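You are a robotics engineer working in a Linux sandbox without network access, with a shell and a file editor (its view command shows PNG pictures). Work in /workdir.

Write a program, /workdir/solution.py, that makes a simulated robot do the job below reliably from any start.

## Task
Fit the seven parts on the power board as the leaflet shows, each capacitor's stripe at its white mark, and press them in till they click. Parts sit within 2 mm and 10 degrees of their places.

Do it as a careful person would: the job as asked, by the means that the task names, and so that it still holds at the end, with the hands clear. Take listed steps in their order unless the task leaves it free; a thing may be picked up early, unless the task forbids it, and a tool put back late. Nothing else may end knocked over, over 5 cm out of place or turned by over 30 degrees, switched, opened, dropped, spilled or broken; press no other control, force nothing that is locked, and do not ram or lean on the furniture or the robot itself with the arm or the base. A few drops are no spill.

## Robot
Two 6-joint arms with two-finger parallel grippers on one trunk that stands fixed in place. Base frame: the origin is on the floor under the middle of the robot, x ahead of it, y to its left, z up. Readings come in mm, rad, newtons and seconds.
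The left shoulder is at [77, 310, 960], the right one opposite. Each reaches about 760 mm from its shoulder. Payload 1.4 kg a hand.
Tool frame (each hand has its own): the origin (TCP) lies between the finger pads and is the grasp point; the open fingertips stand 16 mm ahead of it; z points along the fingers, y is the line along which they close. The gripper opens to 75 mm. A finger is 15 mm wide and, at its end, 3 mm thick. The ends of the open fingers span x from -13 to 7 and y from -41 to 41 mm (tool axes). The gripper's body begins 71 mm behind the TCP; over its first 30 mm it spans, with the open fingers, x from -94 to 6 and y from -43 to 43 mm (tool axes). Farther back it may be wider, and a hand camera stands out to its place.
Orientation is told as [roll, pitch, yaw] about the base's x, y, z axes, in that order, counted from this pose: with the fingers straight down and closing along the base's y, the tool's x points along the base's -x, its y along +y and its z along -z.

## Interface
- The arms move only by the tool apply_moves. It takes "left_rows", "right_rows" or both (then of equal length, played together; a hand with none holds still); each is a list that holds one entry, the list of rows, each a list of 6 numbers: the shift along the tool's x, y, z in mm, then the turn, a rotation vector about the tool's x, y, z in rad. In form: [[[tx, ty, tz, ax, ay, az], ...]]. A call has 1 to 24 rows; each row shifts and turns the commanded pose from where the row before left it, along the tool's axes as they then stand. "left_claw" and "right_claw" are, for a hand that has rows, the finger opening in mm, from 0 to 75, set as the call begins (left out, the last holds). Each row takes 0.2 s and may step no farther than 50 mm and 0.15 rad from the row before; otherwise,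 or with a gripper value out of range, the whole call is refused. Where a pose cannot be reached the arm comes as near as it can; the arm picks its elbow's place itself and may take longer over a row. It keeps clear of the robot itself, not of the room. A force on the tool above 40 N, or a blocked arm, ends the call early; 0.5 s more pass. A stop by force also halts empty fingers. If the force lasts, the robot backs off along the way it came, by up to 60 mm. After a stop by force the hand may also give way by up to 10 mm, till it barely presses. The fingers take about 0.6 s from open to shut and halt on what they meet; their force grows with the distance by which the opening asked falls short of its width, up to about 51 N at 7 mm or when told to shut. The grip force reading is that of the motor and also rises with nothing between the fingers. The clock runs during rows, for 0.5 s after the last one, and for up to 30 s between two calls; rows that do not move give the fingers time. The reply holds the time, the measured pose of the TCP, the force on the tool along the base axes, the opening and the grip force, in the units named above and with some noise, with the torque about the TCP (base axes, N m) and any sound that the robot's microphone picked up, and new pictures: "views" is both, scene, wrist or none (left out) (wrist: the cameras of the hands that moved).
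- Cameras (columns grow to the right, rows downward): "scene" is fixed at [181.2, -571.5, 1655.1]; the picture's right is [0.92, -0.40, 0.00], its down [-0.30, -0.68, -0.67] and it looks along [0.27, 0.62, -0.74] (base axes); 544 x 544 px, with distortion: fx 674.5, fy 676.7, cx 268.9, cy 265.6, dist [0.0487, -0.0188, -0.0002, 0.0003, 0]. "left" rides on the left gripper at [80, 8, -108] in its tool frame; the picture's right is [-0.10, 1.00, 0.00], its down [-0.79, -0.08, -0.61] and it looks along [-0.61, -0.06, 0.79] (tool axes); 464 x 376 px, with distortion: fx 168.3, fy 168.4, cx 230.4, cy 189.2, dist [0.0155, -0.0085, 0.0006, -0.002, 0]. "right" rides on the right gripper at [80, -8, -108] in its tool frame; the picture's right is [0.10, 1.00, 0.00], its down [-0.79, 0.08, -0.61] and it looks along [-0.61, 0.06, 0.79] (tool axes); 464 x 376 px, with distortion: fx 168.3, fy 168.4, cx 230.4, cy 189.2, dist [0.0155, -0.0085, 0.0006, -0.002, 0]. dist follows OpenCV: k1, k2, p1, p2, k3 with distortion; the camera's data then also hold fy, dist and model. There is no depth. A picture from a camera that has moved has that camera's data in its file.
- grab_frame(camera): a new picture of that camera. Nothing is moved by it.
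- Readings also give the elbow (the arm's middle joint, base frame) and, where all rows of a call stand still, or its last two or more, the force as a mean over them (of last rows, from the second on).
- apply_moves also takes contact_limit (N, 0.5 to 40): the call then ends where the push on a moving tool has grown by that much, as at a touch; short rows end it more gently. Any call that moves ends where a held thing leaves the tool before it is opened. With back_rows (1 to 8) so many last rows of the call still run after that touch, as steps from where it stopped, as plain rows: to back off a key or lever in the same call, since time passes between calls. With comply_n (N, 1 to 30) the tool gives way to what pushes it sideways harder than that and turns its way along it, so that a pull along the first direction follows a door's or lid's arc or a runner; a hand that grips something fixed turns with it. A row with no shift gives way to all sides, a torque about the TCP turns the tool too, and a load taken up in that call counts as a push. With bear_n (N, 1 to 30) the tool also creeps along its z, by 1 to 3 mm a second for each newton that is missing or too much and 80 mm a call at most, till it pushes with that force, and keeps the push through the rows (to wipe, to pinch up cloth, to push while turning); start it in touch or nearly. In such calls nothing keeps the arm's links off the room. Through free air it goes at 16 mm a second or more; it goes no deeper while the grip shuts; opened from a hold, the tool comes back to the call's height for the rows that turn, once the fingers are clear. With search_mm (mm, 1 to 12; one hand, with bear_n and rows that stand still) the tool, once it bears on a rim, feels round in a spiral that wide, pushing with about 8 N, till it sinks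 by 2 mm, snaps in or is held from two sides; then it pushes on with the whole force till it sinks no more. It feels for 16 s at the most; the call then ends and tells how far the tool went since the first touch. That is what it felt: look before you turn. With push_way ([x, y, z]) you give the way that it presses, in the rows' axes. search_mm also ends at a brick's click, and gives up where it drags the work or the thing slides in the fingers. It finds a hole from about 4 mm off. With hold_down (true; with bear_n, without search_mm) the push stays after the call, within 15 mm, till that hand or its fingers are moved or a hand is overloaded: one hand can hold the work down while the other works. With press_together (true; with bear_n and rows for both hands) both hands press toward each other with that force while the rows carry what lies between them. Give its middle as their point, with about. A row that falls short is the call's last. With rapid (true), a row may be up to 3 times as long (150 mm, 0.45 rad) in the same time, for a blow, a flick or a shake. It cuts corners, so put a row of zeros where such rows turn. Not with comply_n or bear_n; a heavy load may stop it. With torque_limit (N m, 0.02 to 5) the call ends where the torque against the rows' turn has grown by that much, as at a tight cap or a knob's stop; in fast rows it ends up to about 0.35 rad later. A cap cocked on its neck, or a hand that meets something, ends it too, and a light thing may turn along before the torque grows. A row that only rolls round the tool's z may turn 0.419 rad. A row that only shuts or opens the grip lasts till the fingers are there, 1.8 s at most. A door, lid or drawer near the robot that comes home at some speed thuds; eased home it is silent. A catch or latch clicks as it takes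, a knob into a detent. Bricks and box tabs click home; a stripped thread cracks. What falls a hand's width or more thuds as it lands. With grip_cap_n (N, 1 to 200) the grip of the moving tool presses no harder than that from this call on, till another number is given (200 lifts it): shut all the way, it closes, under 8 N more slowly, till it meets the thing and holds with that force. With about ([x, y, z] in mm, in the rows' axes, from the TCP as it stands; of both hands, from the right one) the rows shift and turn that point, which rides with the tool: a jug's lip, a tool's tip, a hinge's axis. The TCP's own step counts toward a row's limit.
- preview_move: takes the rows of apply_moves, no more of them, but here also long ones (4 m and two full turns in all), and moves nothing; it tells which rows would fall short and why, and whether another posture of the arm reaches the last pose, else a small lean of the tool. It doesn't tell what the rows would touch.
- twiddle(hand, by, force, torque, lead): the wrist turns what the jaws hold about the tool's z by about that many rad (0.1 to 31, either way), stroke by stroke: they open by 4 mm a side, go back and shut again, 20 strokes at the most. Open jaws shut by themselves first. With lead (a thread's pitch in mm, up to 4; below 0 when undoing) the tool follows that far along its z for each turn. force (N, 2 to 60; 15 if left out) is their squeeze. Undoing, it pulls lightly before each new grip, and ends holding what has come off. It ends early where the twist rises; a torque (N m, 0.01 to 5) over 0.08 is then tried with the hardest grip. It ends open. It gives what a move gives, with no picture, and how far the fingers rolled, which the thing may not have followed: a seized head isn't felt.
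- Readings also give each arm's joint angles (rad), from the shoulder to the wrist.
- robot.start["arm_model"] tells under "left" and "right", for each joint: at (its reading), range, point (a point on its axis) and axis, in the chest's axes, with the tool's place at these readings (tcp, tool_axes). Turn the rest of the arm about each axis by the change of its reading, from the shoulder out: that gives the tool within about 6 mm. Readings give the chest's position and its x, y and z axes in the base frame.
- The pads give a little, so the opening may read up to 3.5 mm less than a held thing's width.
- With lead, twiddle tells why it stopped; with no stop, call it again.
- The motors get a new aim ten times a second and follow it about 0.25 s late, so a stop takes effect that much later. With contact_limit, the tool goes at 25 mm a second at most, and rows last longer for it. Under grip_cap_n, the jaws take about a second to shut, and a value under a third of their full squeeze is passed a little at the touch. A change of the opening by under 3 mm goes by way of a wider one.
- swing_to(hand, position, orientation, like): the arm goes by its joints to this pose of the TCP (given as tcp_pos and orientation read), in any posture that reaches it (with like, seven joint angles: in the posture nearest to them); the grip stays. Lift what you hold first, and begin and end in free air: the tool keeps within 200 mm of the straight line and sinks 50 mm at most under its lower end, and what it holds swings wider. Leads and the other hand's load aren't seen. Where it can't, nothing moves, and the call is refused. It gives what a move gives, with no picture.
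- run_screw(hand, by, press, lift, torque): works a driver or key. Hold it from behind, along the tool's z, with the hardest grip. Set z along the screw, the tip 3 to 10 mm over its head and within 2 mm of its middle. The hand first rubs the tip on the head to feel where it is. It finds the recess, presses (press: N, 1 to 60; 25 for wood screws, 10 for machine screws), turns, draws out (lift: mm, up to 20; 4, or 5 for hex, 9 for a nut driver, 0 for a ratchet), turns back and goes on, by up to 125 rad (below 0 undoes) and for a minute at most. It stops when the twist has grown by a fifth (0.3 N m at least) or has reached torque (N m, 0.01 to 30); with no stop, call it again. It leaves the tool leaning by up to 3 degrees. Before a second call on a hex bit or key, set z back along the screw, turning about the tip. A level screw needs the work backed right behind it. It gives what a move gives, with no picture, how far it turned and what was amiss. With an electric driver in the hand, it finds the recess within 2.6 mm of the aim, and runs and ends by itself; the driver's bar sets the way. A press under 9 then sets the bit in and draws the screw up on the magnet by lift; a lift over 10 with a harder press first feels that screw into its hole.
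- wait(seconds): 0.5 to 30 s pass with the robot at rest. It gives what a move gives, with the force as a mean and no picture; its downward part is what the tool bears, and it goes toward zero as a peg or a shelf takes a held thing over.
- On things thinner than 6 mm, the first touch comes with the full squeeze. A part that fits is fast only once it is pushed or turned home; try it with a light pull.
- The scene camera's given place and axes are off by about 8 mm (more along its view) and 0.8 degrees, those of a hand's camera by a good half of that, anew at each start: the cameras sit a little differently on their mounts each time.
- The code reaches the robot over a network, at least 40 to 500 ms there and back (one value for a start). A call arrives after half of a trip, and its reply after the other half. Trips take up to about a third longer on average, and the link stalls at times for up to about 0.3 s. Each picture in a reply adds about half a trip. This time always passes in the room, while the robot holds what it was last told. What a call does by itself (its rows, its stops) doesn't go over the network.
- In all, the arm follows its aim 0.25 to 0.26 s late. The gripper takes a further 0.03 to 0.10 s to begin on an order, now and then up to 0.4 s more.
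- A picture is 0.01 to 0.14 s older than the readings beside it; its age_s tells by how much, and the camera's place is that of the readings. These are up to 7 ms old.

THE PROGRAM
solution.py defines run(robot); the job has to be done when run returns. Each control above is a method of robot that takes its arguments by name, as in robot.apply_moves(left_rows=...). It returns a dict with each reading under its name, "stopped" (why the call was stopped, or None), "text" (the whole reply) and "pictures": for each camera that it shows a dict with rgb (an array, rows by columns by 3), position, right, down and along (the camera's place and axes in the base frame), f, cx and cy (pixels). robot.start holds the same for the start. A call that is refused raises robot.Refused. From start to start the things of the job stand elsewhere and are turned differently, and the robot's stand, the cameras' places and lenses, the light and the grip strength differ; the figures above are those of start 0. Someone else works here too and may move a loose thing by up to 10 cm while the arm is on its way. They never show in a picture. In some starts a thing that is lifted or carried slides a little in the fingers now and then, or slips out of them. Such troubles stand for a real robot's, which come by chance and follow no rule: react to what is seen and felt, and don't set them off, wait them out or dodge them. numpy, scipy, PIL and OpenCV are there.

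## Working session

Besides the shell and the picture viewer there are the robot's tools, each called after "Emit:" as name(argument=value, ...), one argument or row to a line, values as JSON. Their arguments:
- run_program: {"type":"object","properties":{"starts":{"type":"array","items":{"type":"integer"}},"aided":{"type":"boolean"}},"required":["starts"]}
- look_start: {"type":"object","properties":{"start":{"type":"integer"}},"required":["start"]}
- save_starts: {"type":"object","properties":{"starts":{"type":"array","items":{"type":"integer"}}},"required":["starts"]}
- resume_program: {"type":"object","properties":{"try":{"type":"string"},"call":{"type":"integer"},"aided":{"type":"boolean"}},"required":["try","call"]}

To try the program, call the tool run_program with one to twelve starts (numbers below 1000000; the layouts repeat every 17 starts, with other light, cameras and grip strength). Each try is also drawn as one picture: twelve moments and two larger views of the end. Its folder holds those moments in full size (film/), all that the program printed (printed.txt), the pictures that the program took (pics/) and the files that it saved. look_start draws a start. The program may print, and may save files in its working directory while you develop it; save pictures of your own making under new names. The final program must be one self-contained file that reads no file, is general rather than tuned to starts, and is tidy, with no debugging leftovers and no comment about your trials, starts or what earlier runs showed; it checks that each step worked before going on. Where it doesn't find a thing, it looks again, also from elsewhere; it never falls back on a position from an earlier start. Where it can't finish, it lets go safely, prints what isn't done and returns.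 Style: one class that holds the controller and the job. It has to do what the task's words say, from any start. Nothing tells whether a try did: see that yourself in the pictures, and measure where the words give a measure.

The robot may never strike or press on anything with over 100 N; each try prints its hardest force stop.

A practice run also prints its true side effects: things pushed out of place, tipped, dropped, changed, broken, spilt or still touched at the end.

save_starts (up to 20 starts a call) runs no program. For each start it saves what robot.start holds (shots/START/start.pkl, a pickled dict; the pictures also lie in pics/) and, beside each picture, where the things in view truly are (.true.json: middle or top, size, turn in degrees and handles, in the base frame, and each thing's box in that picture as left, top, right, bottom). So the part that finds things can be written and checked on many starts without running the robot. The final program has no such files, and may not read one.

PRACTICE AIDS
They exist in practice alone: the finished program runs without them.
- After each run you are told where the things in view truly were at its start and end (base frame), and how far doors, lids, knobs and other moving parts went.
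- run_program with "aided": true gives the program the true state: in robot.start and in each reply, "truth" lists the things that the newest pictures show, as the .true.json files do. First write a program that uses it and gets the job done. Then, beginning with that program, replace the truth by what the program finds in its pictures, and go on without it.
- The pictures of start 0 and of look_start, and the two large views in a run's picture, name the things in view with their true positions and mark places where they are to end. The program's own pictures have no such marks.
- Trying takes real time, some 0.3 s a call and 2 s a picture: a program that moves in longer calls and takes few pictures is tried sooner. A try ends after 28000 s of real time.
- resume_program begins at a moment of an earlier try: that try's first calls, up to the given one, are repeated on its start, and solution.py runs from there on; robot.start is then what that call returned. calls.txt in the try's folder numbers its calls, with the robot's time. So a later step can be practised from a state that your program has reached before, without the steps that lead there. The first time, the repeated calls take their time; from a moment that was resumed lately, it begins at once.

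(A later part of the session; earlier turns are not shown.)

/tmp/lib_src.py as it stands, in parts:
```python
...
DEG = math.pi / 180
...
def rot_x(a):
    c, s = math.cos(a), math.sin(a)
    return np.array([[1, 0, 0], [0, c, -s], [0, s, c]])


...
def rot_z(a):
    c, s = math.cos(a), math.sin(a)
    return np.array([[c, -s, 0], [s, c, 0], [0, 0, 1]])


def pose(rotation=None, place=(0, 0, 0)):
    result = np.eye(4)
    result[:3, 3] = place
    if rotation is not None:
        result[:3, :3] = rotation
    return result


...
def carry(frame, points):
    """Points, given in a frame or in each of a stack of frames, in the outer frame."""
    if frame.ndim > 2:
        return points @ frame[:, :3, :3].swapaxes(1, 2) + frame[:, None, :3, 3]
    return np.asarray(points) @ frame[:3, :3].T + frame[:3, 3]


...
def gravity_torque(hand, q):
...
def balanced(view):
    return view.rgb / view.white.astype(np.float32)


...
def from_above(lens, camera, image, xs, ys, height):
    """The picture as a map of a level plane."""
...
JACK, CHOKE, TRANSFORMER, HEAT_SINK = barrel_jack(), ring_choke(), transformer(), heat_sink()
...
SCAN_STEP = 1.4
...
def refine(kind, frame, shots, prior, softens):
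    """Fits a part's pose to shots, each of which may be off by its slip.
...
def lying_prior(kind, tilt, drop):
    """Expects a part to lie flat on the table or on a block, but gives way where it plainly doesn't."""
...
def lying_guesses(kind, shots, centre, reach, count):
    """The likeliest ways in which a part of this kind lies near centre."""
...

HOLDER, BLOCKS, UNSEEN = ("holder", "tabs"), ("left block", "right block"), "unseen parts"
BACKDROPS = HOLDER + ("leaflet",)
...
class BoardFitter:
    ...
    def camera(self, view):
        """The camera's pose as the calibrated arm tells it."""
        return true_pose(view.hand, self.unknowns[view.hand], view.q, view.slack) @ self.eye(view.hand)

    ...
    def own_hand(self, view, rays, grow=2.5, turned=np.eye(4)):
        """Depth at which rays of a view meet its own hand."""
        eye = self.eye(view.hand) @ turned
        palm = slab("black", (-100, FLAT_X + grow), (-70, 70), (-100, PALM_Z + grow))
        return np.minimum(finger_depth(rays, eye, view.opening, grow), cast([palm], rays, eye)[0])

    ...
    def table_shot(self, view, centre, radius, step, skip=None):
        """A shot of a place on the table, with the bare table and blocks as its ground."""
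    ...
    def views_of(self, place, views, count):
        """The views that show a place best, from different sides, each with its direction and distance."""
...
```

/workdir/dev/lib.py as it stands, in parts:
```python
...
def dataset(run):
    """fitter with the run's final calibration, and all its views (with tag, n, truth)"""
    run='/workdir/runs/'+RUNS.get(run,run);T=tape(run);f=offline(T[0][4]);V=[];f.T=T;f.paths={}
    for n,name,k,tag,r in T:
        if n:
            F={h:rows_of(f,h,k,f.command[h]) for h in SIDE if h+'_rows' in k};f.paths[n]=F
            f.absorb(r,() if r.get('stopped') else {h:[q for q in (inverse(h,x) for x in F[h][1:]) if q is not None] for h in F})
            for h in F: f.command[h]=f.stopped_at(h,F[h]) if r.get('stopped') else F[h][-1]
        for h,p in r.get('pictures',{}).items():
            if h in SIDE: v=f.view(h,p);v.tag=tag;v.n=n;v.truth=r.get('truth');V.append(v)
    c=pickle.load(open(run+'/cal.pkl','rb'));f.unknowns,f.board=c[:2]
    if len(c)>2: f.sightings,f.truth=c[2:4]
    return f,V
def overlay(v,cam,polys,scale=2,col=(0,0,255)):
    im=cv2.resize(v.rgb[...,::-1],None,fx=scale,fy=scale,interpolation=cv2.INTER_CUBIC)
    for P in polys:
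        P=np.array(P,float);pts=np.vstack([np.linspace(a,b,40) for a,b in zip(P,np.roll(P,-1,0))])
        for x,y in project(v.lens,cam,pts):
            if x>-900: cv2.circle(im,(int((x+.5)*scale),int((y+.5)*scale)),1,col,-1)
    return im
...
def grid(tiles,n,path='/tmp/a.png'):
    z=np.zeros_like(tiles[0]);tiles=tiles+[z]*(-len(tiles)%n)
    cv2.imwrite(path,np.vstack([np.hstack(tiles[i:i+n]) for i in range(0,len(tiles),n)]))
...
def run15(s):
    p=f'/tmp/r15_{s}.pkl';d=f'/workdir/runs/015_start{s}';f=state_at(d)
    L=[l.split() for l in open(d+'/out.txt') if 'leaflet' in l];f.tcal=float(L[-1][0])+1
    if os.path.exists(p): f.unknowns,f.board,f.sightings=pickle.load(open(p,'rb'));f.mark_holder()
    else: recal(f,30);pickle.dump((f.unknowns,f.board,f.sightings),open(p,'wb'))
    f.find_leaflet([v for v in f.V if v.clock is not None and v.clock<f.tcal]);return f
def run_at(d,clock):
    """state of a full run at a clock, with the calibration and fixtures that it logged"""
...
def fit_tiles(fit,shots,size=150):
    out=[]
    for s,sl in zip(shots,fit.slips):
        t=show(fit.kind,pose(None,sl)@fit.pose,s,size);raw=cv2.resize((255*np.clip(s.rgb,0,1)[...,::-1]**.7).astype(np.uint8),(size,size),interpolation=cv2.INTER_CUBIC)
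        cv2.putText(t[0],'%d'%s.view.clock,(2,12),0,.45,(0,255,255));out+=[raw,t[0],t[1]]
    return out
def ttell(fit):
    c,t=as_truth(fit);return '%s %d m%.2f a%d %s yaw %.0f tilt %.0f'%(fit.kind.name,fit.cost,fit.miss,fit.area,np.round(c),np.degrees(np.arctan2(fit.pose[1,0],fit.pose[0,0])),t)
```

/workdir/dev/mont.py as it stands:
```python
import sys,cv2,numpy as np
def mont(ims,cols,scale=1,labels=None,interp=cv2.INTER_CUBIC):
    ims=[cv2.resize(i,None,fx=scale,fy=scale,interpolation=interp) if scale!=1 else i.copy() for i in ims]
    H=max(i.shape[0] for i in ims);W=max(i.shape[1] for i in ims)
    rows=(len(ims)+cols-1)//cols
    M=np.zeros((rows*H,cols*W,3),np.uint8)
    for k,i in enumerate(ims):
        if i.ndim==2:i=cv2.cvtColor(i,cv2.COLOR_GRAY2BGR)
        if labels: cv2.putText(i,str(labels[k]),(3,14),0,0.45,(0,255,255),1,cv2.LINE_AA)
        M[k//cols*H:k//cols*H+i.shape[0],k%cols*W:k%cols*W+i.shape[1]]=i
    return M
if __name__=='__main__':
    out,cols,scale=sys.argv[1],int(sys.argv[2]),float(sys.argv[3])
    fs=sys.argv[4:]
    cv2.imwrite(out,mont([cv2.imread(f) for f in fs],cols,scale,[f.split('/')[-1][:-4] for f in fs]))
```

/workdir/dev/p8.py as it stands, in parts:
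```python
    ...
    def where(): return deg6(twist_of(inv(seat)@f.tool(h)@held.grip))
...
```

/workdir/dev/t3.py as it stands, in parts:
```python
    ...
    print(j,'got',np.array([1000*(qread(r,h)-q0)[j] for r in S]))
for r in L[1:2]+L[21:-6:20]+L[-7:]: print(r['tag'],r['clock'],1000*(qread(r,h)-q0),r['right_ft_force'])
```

View /tmp/a.png

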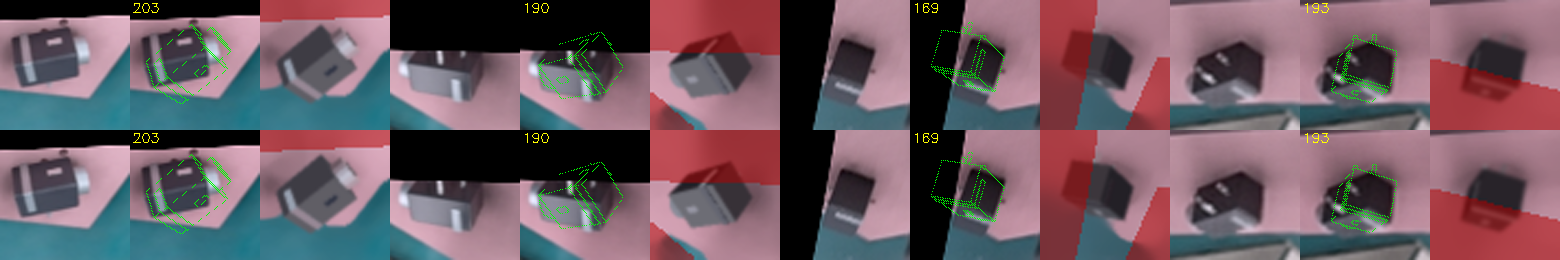

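```bash
cd /workdir; OMP_NUM_THREADS=1 python3 - <<'E'
exec(open('/workdir/dev/lib.py').read())
d='/workdir/runs/016_start1745';f=run_at(d,252)
place=np.array([626,-198,784.])
V=[v for v in f.V if v.clock and 96<v.clock<209]
views=[v for v,_,_ in f.views_of(place,V,4)]
print(JACK.rests.round(2))
tiles=[]
for slip in(.7,2):
  shots=[f.table_shot(v,np.array([631,-199,783.]),24,.65) for v in views]
  for s in shots:s.slip=slip
  out=[]
  for r in(90,-90):
    R=rot_z(24*DEG)@rot_x(r*DEG);P=pose(R,np.array([631,-199,782.5])-R@(0,0,3))
    x=refine(JACK,P,shots,lying_prior(JACK,.03,1.2),(2,1,.8,0,0,0));print(ttell(x),x.slips.round(1).tolist());out.append(x)
  tiles+=fit_tiles(min(out,key=lambda x:x.cost),shots,130)
shots=[f.table_shot(v,place,38,SCAN_STEP) for v in views]
for g in lying_guesses(JACK,shots,place,12,14): g.miss=0;g.area=0;print(ttell(g))
grid(tiles,12)
E
```

```text
[[ 0.    0.    1.  ]
 [ 0.   -0.   -1.  ]
 [ 0.   -1.    0.  ]
 [ 0.    1.    0.  ]
 [-0.   -0.62  0.79]
 [-0.59 -0.2   0.78]
 [-0.36  0.4   0.84]
 [ 1.    0.    0.  ]
 [-1.   -0.    0.  ]
 [ 0.38  0.43  0.82]
 [ 0.81 -0.    0.58]]
barrel jack -2307 m0.37 a2879 [ 631. -196.  782.] yaw 17 tilt 89 [[-1.7, -2.3, -1.9], [0.6, 0.9, 0.6], [-0.2, 0.7, 0.1], [1.2, 0.7, 1.1]]
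barrel jack -2808 m0.31 a2846 [ 632. -200.  782.] yaw 21 tilt 92 [[-3.4, -0.9, -2.7], [1.3, 0.1, 0.7], [0.1, 0.5, 0.5], [2.0, 0.3, 1.4]]
barrel jack -2437 m0.34 a2748 [ 632. -197.  782.] yaw 17 tilt 90 [[-0.8, -6.2, -5.2], [-0.0, 1.9, 1.2], [-0.4, 1.5, 0.7], [1.1, 2.7, 1.1]]
barrel jack -3029 m0.27 a2774 [ 632. -201.  782.] yaw 21 tilt 92 [[-3.0, -2.7, -5.5], [1.2, 0.5, 1.2], [-0.2, 1.1, 0.8], [2.0, 1.1, 1.6]]
barrel jack -72 m0.00 a0 [ 627. -200.  779.] yaw -160 tilt 0
barrel jack -71 m0.00 a0 [ 627. -203.  782.] yaw -60 tilt 90
barrel jack -71 m0.00 a0 [ 628. -202.  777.] yaw -146 tilt 35
barrel jack -71 m0.00 a0 [ 629. -203.  779.] yaw -60 tilt 0
barrel jack -71 m0.00 a0 [ 629. -200.  779.] yaw 100 tilt 54
barrel jack -70 m0.00 a0 [ 632. -200.  784.] yaw 6 tilt 180
barrel jack -70 m0.00 a0 [ 633. -200.  782.] yaw 20 tilt 90
barrel jack -70 m0.00 a0 [ 627. -203.  782.] yaw -160 tilt 90
barrel jack -69 m0.00 a0 [ 627. -200.  782.] yaw 180 tilt 38
barrel jack -69 m0.00 a0 [ 631. -195.  782.] yaw 20 tilt 90
barrel jack -68 m0.00 a0 [ 632. -200.  782.] yaw -60 tilt 90
barrel jack -67 m0.00 a0 [ 628. -198.  776.] yaw 65 tilt 33
barrel jack -67 m0.00 a0 [ 628. -202.  784.] yaw -174 tilt 180
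barrel jack -67 m0.00 a0 [ 627. -200.  777.] yaw 134 tilt 35
```

View /tmp/a.png

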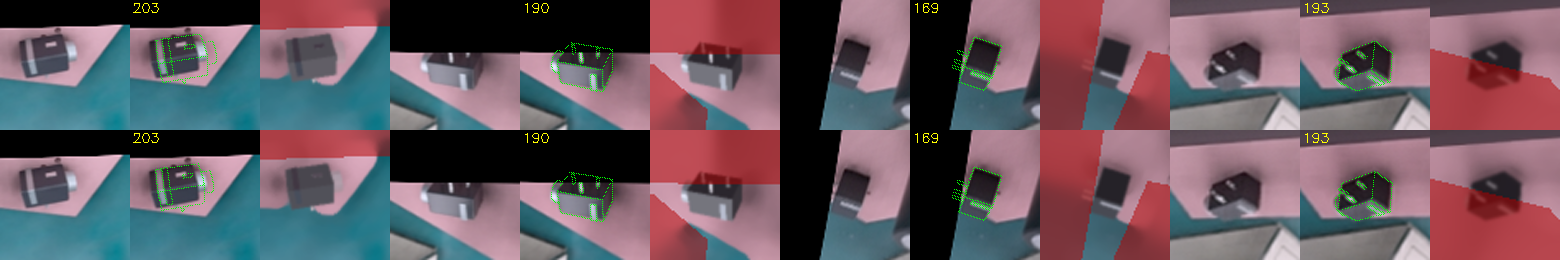

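```bash
cd /workdir; OMP_NUM_THREADS=1 python3 - <<'E'
exec(open('/workdir/dev/lib.py').read())
d='/workdir/runs/016_start1745';f=run_at(d,252)
ims=[]
for v in f.V:
    if v.clock and v.hand=='right' and v.clock<253:
        r=f.T[v.n][4];print(int(v.clock),v.q.round(2),v.slack.round(1),'g',(gravity_torque('right',v.q)/1e3*1e3).round(2),r['pictures']['right'].get('age_s'),r['right_ft_force'],r['stopped'])
        if 185<v.clock<210:
            b=f.fixtures['right block'];P=[carry(b.pose,[(x*28,y*100,8) for x,y in((1,1),(1,-1),(-1,-1),(-1,1))]),carry(f.board,[(x*65,y*42,0) for x,y in((1,1),(1,-1),(-1,-1),(-1,1))])]
            im=overlay(v,f.camera(v),P,1);cv2.putText(im,'%d'%v.clock,(2,22),0,.8,(0,255,255));ims.append(im)
print(f.unknowns['right'].round(4))
grid(ims,3)
E
```

```text
9 [ 0.55  0.29  1.54  0.99 -0.09 -0.28] [ 1.   1.  -1.  -1.  -0.4 -0.7] g [0.   7.22 4.95 0.37 0.03 0.  ] 0.125 [-2.3, -1.0, -0.2] None
66 [0.52 0.56 1.62 0.36 0.6  0.7 ] [ 1.   1.  -1.  -0.8  0.4  0.3] g [ 0.    9.15  4.95  0.68 -0.19 -0.  ] 0.129 [-1.6, -0.1, -0.3] None
72 [ 0.98  0.54  1.72  0.42 -0.86 -1.69] [ 0.7 -1.   1.   1.   0.4 -0.5] g [0.   8.72 4.69 0.55 0.27 0.02] 0.138 [0.0, 0.4, 0.3] None
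76 [ 0.58  1.03  0.67  1.11  0.22 -0.48] [-0.8  0.9  1.   0.6  0.2  1. ] g [ 0.   11.71  4.95  0.4  -0.11  0.01] 0.123 [-2.2, -2.1, -0.8] None
80 [ 1.    0.59  1.71  0.15 -0.56  0.05] [ 0.8 -0.2  0.6  1.   0.2  1. ] g [ 0.    9.21  4.8   0.76  0.18 -0.02] 0.123 [0.2, 1.3, -0.4] None
84 [ 0.53  0.33  2.13 -0.35  0.23 -0.53] [-0.3 -1.   1.  -1.  -0.8 -0.3] g [ 0.    7.29  4.73  1.09 -0.06  0.02] 0.109 [0.3, 0.9, -0.5] None
88 [ 0.86  0.79  1.07  0.78 -0.09  0.45] [ 1.   1.  -1.   1.  -1.   0.3] g [ 0.   10.77  5.18  0.6   0.05 -0.01] 0.135 [-1.9, -2.6, 0.6] None
91 [0.58 0.86 0.97 1.03 0.5  1.11] [-1.  -0.2  1.   0.8  0.3  1. ] g [ 0.   10.91  4.91  0.33 -0.17 -0.  ] 0.135 [0.2, 0.5, -0.2] None
94 [0.4  0.49 1.83 0.36 0.94 1.71] [-1.  -0.1  1.  -1.  -0.1  0.5] g [ 0.    8.25  4.52  0.53 -0.3  -0.02] 0.12 [0.8, 0.4, -0.3] None
155 [0.11 0.16 2.09 0.45 0.51 0.82] [ 1.   0.2  1.  -1.  -1.  -1. ] g [ 0.    5.93  4.67  0.52 -0.17 -0.  ] 0.123 [-1.7, -0.5, 0.0] None
160 [ 0.73  0.83  1.17  1.43 -0.37  1.88] [ 1.   1.  -1.   1.  -0.3  1. ] g [ 0.    9.97  4.16 -0.34  0.19  0.02] 0.134 [-1.5, -1.6, -0.5] None
169 [0.18 0.54 1.81 0.31 0.75 0.96] [ 0.3  0.7  1.  -1.  -1.  -0.9] g [ 0.    8.54  4.46  0.54 -0.24 -0.  ] 0.126 [0.4, 0.6, 0.9] None
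179 [ 0.4   0.87  1.23  1.11 -0.77 -1.77] [-0.6  1.   1.  -1.  -0.2 -0.1] g [ 0.   10.34  4.33 -0.07  0.27  0.  ] 0.122 [0.6, 0.9, -0.2] None
190 [0.11 1.05 0.92 0.92 0.91 1.69] [ 1.   0.2  1.  -1.  -1.  -1. ] g [ 0.   11.67  4.83  0.3  -0.31 -0.01] 0.122 [0.4, 0.3, 0.7] None
193 [0.05 1.03 0.94 0.81 0.8  1.13] [-1.  -0.   1.  -1.  -0.3 -1. ] g [ 0.   11.72  4.93  0.41 -0.27 -0.  ] 0.122 [2.4, -0.6, 0.4] None
203 [ 0.24  1.2   0.68  0.83 -0.79 -1.46] [-0.7  1.   1.  -1.   1.   1. ] g [ 0.   12.43  5.07  0.5   0.26  0.01] 0.133 [3.1, 1.0, 0.8] None
208 [ 0.34  0.75  1.73 -0.31 -0.85 -1.57] [ 0.9  0.4  1.  -1.  -0.6 -1. ] g [0.   9.98 4.59 0.99 0.17 0.04] 0.133 [0.4, 0.5, -0.9] None
245 [0.05 0.91 1.24 0.41 0.56 0.67] [ 0.8 -1.   1.  -1.  -0.3 -1. ] g [ 0.   11.2   4.97  0.66 -0.18  0.  ] 0.133 [-1.0, 0.2, 0.5] None
[-0.01 -0.   -0.01  0.07 -0.02  0.02  0.    0.    0.    0.01  0.01  0.01 -0.   -0.    0.   -0.   -0.   -0.    0.27 -0.2  -0.8  -0.01 -0.   -0.   -4.24  4.1   5.81 -0.01  0.01  0.  ]
```

View /tmp/a.png

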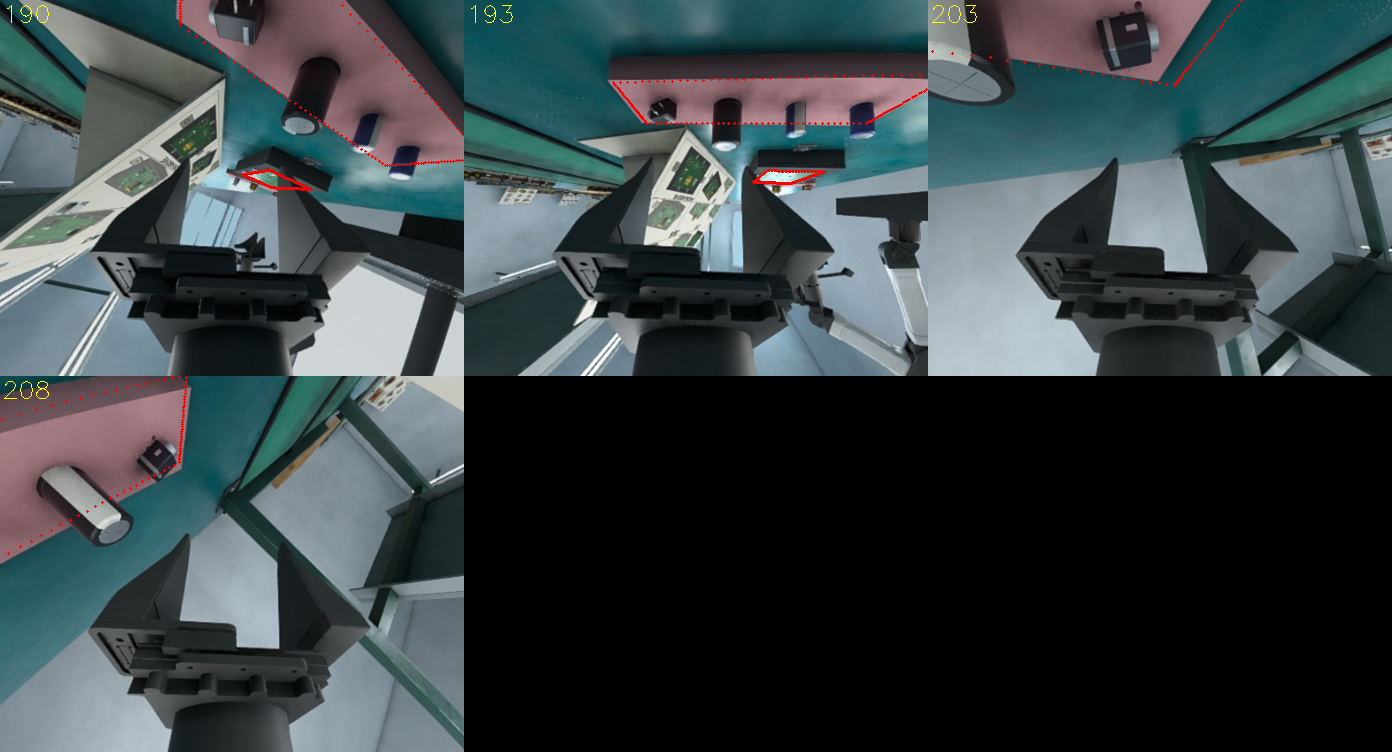

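```bash
cd /workdir; grep -vE "approach|sight|above" runs/016_start1745/out.txt | cut -c1-300 | sed -n '/===== transformer/,$p' | grep -v " spot " | head -24;  grep -h confirm runs/016_start17{34,42,50}/out.txt | awk '{for(i=1;i<=NF;i++) if($i=="miss") print $1,$3,$(i+1),$(i+2),$(i+3),$(i+4)}' | paste - - - - ; OMP_NUM_THREADS=1 python3 - <<'E'
exec(open('/workdir/dev/lib.py').read())
d='/workdir/runs/016_start1745';f=run_at(d,1000)
xs,ys=np.arange(-120,120,.5),np.arange(-80,80,.5)
M=[]
for v in f.V:
    if v.clock and v.clock<96:
        hid=f.own_hand(v,v.lens.rays)<np.inf
        im=from_above(v.lens,inv(f.board)@f.camera(v),np.dstack([balanced(v),~hid]).astype(np.float32),xs,ys,0)
        M.append(np.where(im[...,3:]>.99,im[...,:3],np.nan))
o=np.nanmedian(M,0);t=[cv2.resize((np.clip(np.nan_to_num(o),0,1)[::-1,:,::-1]**.8*255).astype(np.uint8),(464,376))]
V=[v for v in f.V if v.clock and v.clock>840]
print([int(v.clock) for v in V])
for v in V[:8]:
    im=v.rgb[...,::-1].copy();cv2.putText(im,'%d'%v.clock,(2,22),0,.8,(0,255,255));t.append(im)
grid(t,3)
E
```

```text
784 ===== transformer 141.41
784 PICK transformer left 1.78 seat 30.00 146.45 [ 0.23  0.12 -0.97]
788 confirm transformer [ 0.81  0.71 -0.77  0.07 -0.09  0.01] miss 0.13 0.12 1423 -9518.08 [0, 113] vs [-1.  -6.9  0.7] yaw -64/-63 tilt 0/0
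793 confirm transformer [-0.21  0.39  0.09  0.04  0.03 -0.01] miss 0.13 0.12 1715 -11164.09 [0, 113] vs [-1.2 -6.5  0.7] yaw -64/-63 tilt 0/0
799 closing left 29.90 30
800 closed left 29.20 30 48.70 [0.  0.4 2.5]
824 inspect transformer [-0.1  -0.48  0.66  0.05 -0.83 -0.26] sd [0.26 0.13 0.42 0.23 0.29 0.3 ] miss 0.15 5214 [-8416, -8101, -7960] [0] [ 2.95 -0.32 -1.19] vs [ -7.8 -10.2   1.3] yaw -180/-178 tilt 57/56
824 PLAN transformer left 0.99 seat 139.4569075280006
834 !! drive ['stopped in row 5 (left hand): the held thing left the tool; the commanded pose is now the measured one']
836 !!! the transformer slipped out of the left hand
851 block left 1.76 [424.38 253.47 760.  ] -64.00
874 block left 1.54 [424.38 253.47 760.  ] -64.00
917 !!! the transformer isn't to be seen
945 block left 1.73 [423.52 253.68 760.  ] -63.00
945 block left 1.73 [423.52 253.68 760.  ] -63.00
962 block right 1.08 [ 555.65 -191.87  760.  ] -99.00
962 block right 1.08 [ 555.65 -191.87  760.  ] -99.00
1169 !!! the transformer isn't to be seen
1191 block left 1.31 [425.3  254.59 760.  ] -63.00
1208 block left 1.39 [425.3  256.14 760.  ] -64.00
1222 block right 1.09 [ 555.65 -191.87  760.  ] -99.00
1240 block right 1.17 [ 558.32 -189.81  760.  ] -97.00
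1433 !!! the transformer isn't to be seen
1447 END 314.19 377 323 MB
262 barrel 0.07 0.05 529 -1910.54	264 barrel 0.06 0.03 615 -2302.78	311 ring 0.20 0.16 878 -3436.58	315 ring 0.19 0.15 1058 -3896.54
418 small 0.15 0.14 515 -1348.77	421 small 0.13 0.10 641 -1370.47	544 small 0.28 0.30 599 -376.42	548 small 0.30 0.31 664 -509.75
563 small 0.32 0.28 611 -879.86	568 small 0.31 0.26 678 -916.62	586 small 0.34 0.31 587 -651.12	591 small 0.31 0.34 655 -673.24
753 small 0.06 0.05 572 -2336.81	758 small 0.07 0.11 679 -2274.26	905 transformer 0.10 0.09 1403 -8999.25	908 transformer 0.10 0.08 1645 -10784.48
958 heat 0.20 0.15 1112 -2708.60	962 heat 0.10 0.11 1304 -3312.17	1037 heat 0.08 0.04 967 -2086.66	1042 heat 0.07 0.04 1135 -2300.02
1257 large 0.12 0.12 1158 -3731.62	1259 large 0.12 0.09 1417 -5090.07	249 barrel 0.07 0.06 572 -1884.25	253 barrel 0.06 0.04 683 -2578.83
303 ring 0.28 0.15 593 -2449.93	307 ring 0.25 0.14 713 -3011.94	404 small 0.13 0.08 486 -642.28	408 small 0.11 0.06 587 -577.30
472 small 0.14 0.06 628 -2961.61	477 small 0.14 0.13 754 -2692.01	649 transformer 0.14 0.11 1517 -9742.20	652 transformer 0.13 0.10 1844 -11615.22
706 heat 0.24 0.14 970 -3788.36	711 heat 0.21 0.13 1132 -3938.97	811 large 0.10 0.09 1232 -3150.33	815 large 0.10 0.11 1557 -5237.33
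216 barrel 0.11 0.04 542 -1812.17	220 barrel 0.09 0.04 626 -2166.81	350 ring 0.24 0.14 568 -2310.25	354 ring 0.22 0.14 692 -2814.94
453 small 0.10 0.07 505 -1535.48	456 small 0.09 0.07 599 -1946.77	507 small 0.11 0.08 509 -1136.78	511 small 0.10 0.06 616 -795.15
557 transformer 0.14 0.16 1122 -6688.81	562 transformer 0.14 0.13 1297 -8234.84	608 heat 0.10 0.08 1042 -3734.83	610 heat 0.10 0.07 1315 -4682.08
663 large 0.10 0.11 1258 -4088.56	667 large 0.10 0.09 1528 -5921.66		
[845, 850, 861, 874, 879, 889, 897, 907, 911, 916, 939, 944, 955, 961, 977, 987, 990]
```

View /tmp/a.png

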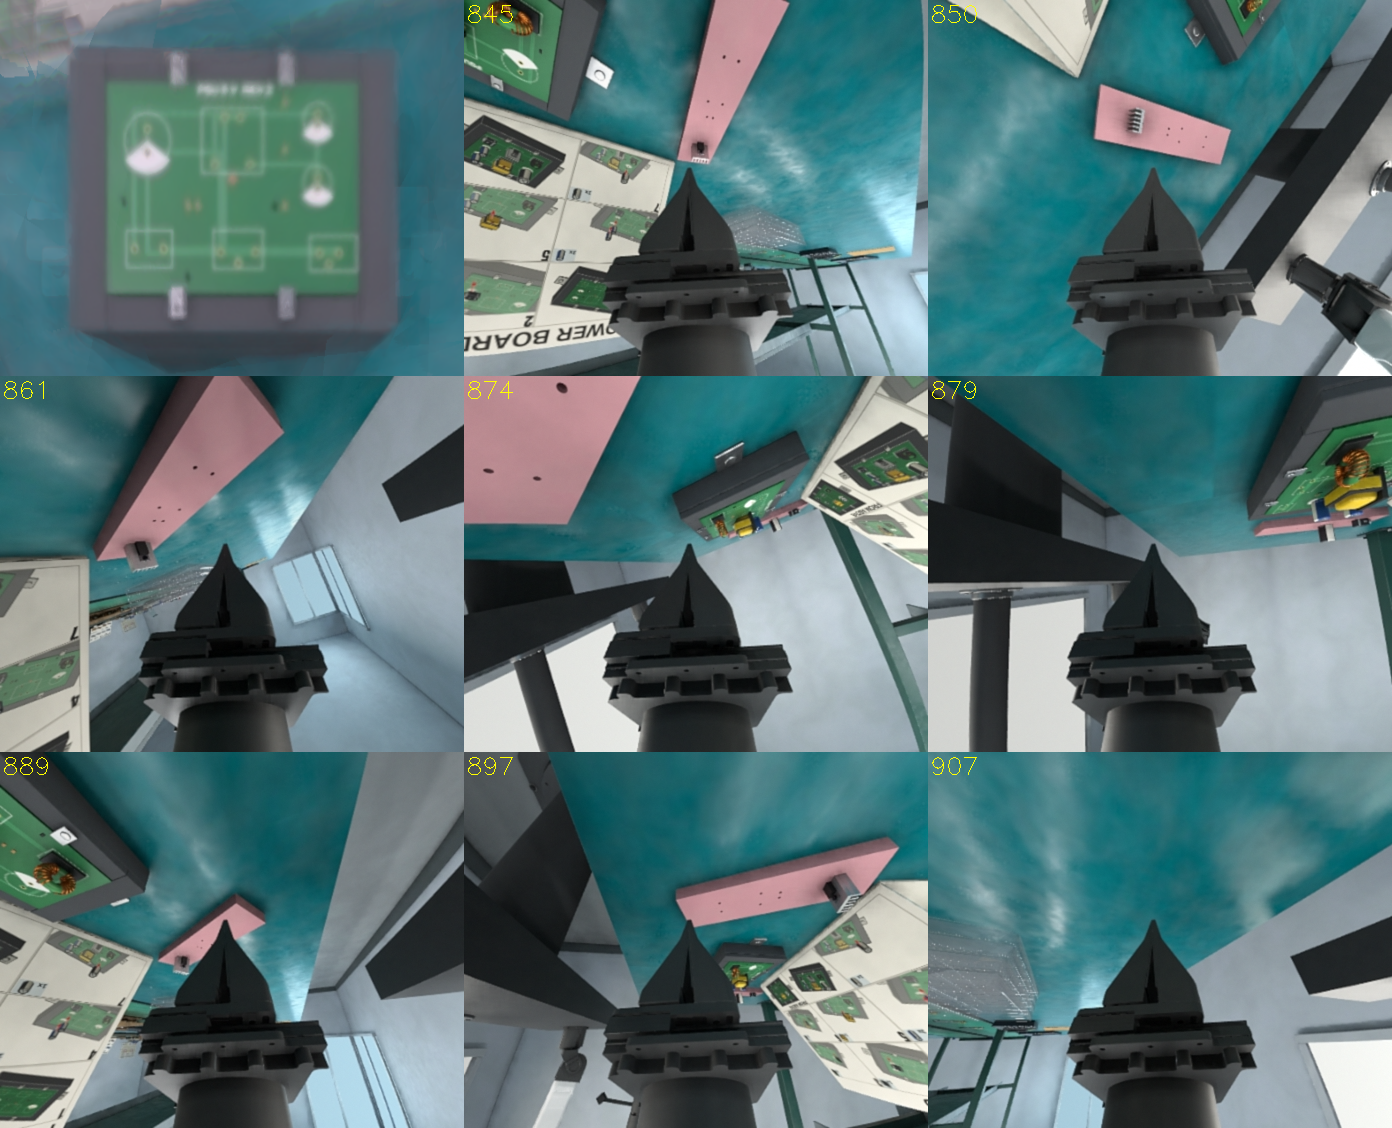

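```bash
cd /workdir; cat dev/names15.py; OMP_NUM_THREADS=1 python3 - <<'E'
exec(open('/workdir/dev/lib.py').read())
f=run15(1726);t=[]
V=[v for v in f.V if v.hand=='right' and v.clock]
print([int(v.clock) for v in V],f.tcal)
for v in V[1:2]+V[4:5]+[v for v in V if v.clock>f.tcal][:8:2]:
    im=v.rgb[...,::-1].copy();cv2.putText(im,'%d'%v.clock,(2,22),0,.8,(0,0,255));t.append(im);print(v.white.round(),v.rgb.mean((0,1)).round(),(v.rgb>=250).mean((0,1)).round(2))
grid(t,3)
E
grep -E "sight|leaflet|block|spot|NAMED|!!" runs/015_start1726/out.txt | cut -c1-150 | head -50
```

```text
exec(open('/workdir/dev/lib.py').read())
def setup(s,which=0):
    f=run15(s);d=f'/workdir/runs/015_start{s}'
    L=[l.split() for l in open(d+'/out.txt')]
    ends=sorted({float(l[0]) for l in L if l[1:2]==['spot']})
    t1=ends[which]+1;t0=f.tcal if which==0 else ends[which-1]+1
    V=[v for v in f.V if v.clock and t0<v.clock<t1]
    f.truth={}
    for v in [f.V[0]]+V:
        for t in v.truth or []:
            if t['name'] in KIND and not any(norm(np.array(t['centre'])-o['centre'])<8 for o in f.truth.setdefault(t['name'],[])): f.truth[t['name']].append(t)
    f.reply=dict(f.reply,truth=[t for T in f.truth.values() for t in T])
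    for h in SIDE: f.find_block(h,[v for v in V if v.hand==h])
    return f,V
if __name__=='__main__':
  for s in map(int,sys.argv[1:]):
    try: f,V=setup(s)
    except Exception as e: print(s,'ERR',repr(e));continue
    print('==',s,s%17,len(V),'views',[k for k in f.fixtures if 'block' in k],flush=True)
    f.log=lambda *a: print('  ',*a,flush=True) if a[0]=='NAMED' else None
    t=time.process_time();f.name_spots(V,(0.9,0.5));print('   missing',[p.kind.name for p in f.missing()],int(time.process_time()-t),'s',flush=True)
    del f,V
[7, 54, 56, 61, 65, 73, 77, 80, 83, 88, 92, 96, 166, 172, 178, 189, 193, 196, 207, 287, 293, 300, 312, 314, 317, 328, 339, 412, 418, 425, 437, 440, 443, 455, 550, 555, 562, 573, 575, 579, 591, 668, 674, 682, 693, 695, 699, 711, 797, 803, 810, 821, 824, 828, 840, 902, 907, 914, 925, 928, 931, 935, 947] 97.0
[255. 255. 255.] [160. 201. 207.] [0.23 0.42 0.5 ]
[349. 392. 385.] [149. 199. 206.] [0.26 0.37 0.45]
[325. 354. 347.] [140. 205. 212.] [0.21 0.37 0.58]
[371. 408. 404.] [171. 205. 213.] [0.42 0.49 0.58]
[347. 377. 367.] [140. 161. 171.] [0.18 0.22 0.28]
[374. 431. 418.] [165. 208. 215.] [0.41 0.47 0.61]
7 sight left (np.float32(0.9163457), array([ 3.44, -5.75,  1.32, -0.02, -0.02,  0.03]))
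7 sight right None
7 leaflet 1.08 [692.47  -2.01 760.  ] -4.50
14 sight left (np.float32(0.92712694), array([-1.27,  2.33,  1.78, -0.01,  0.03,  0.02]))
20 sight left (np.float32(0.9271246), array([-2.26, -0.67,  0.92, -0.01, -0.01, -0.02]))
23 sight left (np.float32(0.9080989), array([ 0.15, -1.08,  0.03, -0.  , -0.  ,  0.  ]))
27 sight left (np.float32(0.9368946), array([-0.97,  2.65,  0.31,  0.01, -0.  ,  0.  ]))
33 sight left (np.float32(0.90518343), array([-0.56, -0.77, -0.3 ,  0.  ,  0.01,  0.01]))
37 sight left (np.float32(0.91159064), array([-0.46, -0.67, -0.18,  0.  ,  0.  ,  0.  ]))
40 sight left (np.float32(0.9125735), array([-0.58,  0.94,  0.22,  0.  , -0.  , -0.  ]))
45 sight left (np.float32(0.87756485), array([-1.93, -0.05,  0.22,  0.  ,  0.01,  0.  ]))
54 sight right (np.float32(0.7038339), array([ 2.21,  3.92,  3.43, -0.01, -0.  , -0.03]))
56 sight right (np.float32(0.71859163), array([-0.79,  1.18,  0.42,  0.01,  0.  , -0.  ]))
62 sight right (np.float32(0.76232547), array([-0.63, -2.39, -2.94, -0.01, -0.  , -0.01]))
65 sight right (np.float32(0.7501372), array([-0.3 , -2.44, -0.96, -0.  ,  0.  , -0.  ]))
74 sight right (np.float32(0.7959805), array([-0.03, -0.36,  0.75,  0.  ,  0.  ,  0.01]))
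78 sight right None
80 sight right (np.float32(0.13764864), array([53.75, 69.05, 18.9 ,  0.32, -0.18, -0.18]))
84 sight right (np.float32(0.6780612), array([-1.6 , -1.18, -0.42, -0.01,  0.  ,  0.01]))
88 sight right (np.float32(0.79897434), array([ 2.05,  0.19, -0.12, -0.  , -0.  , -0.  ]))
92 sight right (np.float32(0.7514168), array([-1.38, -1.18, -0.04,  0.  ,  0.01,  0.01]))
96 sight right (np.float32(0.75389105), array([-0.81,  0.57,  0.23,  0.  ,  0.  ,  0.  ]))
96 leaflet 1.62 [688.57 -69.37 760.  ] -7.50
112 block left 1.48 [506.46 216.46 760.  ] -75.00
158 block left 1.27 [506.38 215.59 760.  ] -76.00
172 block right 0.85 [ 422.3  -214.22  760.  ] -115.00
208 block right 1.30 [ 423.86 -210.96  760.  ] -117.00
208 spot [ 400. -182.  784.] [('heat sink', -12038, np.float64(0.42), 8854), ('heat sink', -11923, np.float64(0.42), 8875), ('heat sink', -10917, np.f
208 !!! no such method
228 block left 1.55 [506.38 215.59 760.  ] -76.00
280 block left 1.28 [506.38 215.59 760.  ] -76.00
294 block right 0.99 [ 423.14 -212.41  760.  ] -115.00
340 block right 1.15 [ 422.95 -212.74  760.  ] -117.00
340 spot [506. 216. 784.] [('transformer', -17770, np.float64(0.17), 9740), ('transformer', -17598, np.float64(0.18), 9739), ('ring choke', -7672, np.
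340 !!! no such method
361 block left 1.49 [506.46 216.46 760.  ] -75.00
404 block left 1.23 [506.46 216.46 760.  ] -75.00
419 block right 0.81 [ 422.3  -214.22  760.  ] -115.00
455 block right 1.01 [ 423.94 -210.75  760.  ] -116.00
455 spot [ 502. -234.  784.] [('large capacitor', -5044, np.float64(0.36), 7336), ('large capacitor', -4758, np.float64(0.37), 7133), ('large capacito
455 spot [ 442. -212.  784.] [('large capacitor', -4974, np.float64(0.29), 5906), ('large capacitor', -4934, np.float64(0.3), 5898), ('large capacitor
455 spot [ 596. -232.  772.] [('small capacitor', 84, np.float64(0.15), 1228), ('small capacitor', 93, np.float64(0.13), 1230), ('small capacitor', 10
455 spot [578. 270. 772.] []
455 spot [ 386. -176.  784.] [('small capacitor', -1030, np.float64(0.26), 2949), ('small capacitor', -1008, np.float64(0.25), 2858), ('small capacito
455 spot [ 484. -220.  784.] [('large capacitor', -5408, np.float64(0.44), 7488), ('large capacitor', -4735, np.float64(0.48), 7621), ('large capacito
455 spot [566. 230. 784.] [('barrel jack', -1664, np.float64(0.34), 2949), ('barrel jack', -1643, np.float64(0.32), 2958), ('barrel jack', -1633, np.f
455 spot [454. 202. 784.] [('ring choke', -5498, np.float64(0.3), 4276), ('ring choke', -4047, np.float64(0.47), 4604), ('ring choke', -3713, np.float
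455 !!! no such method
499 block left 1.51 [506.46 216.46 760.  ] -75.00
542 block left 1.25 [506.46 216.46 760.  ] -75.00
```

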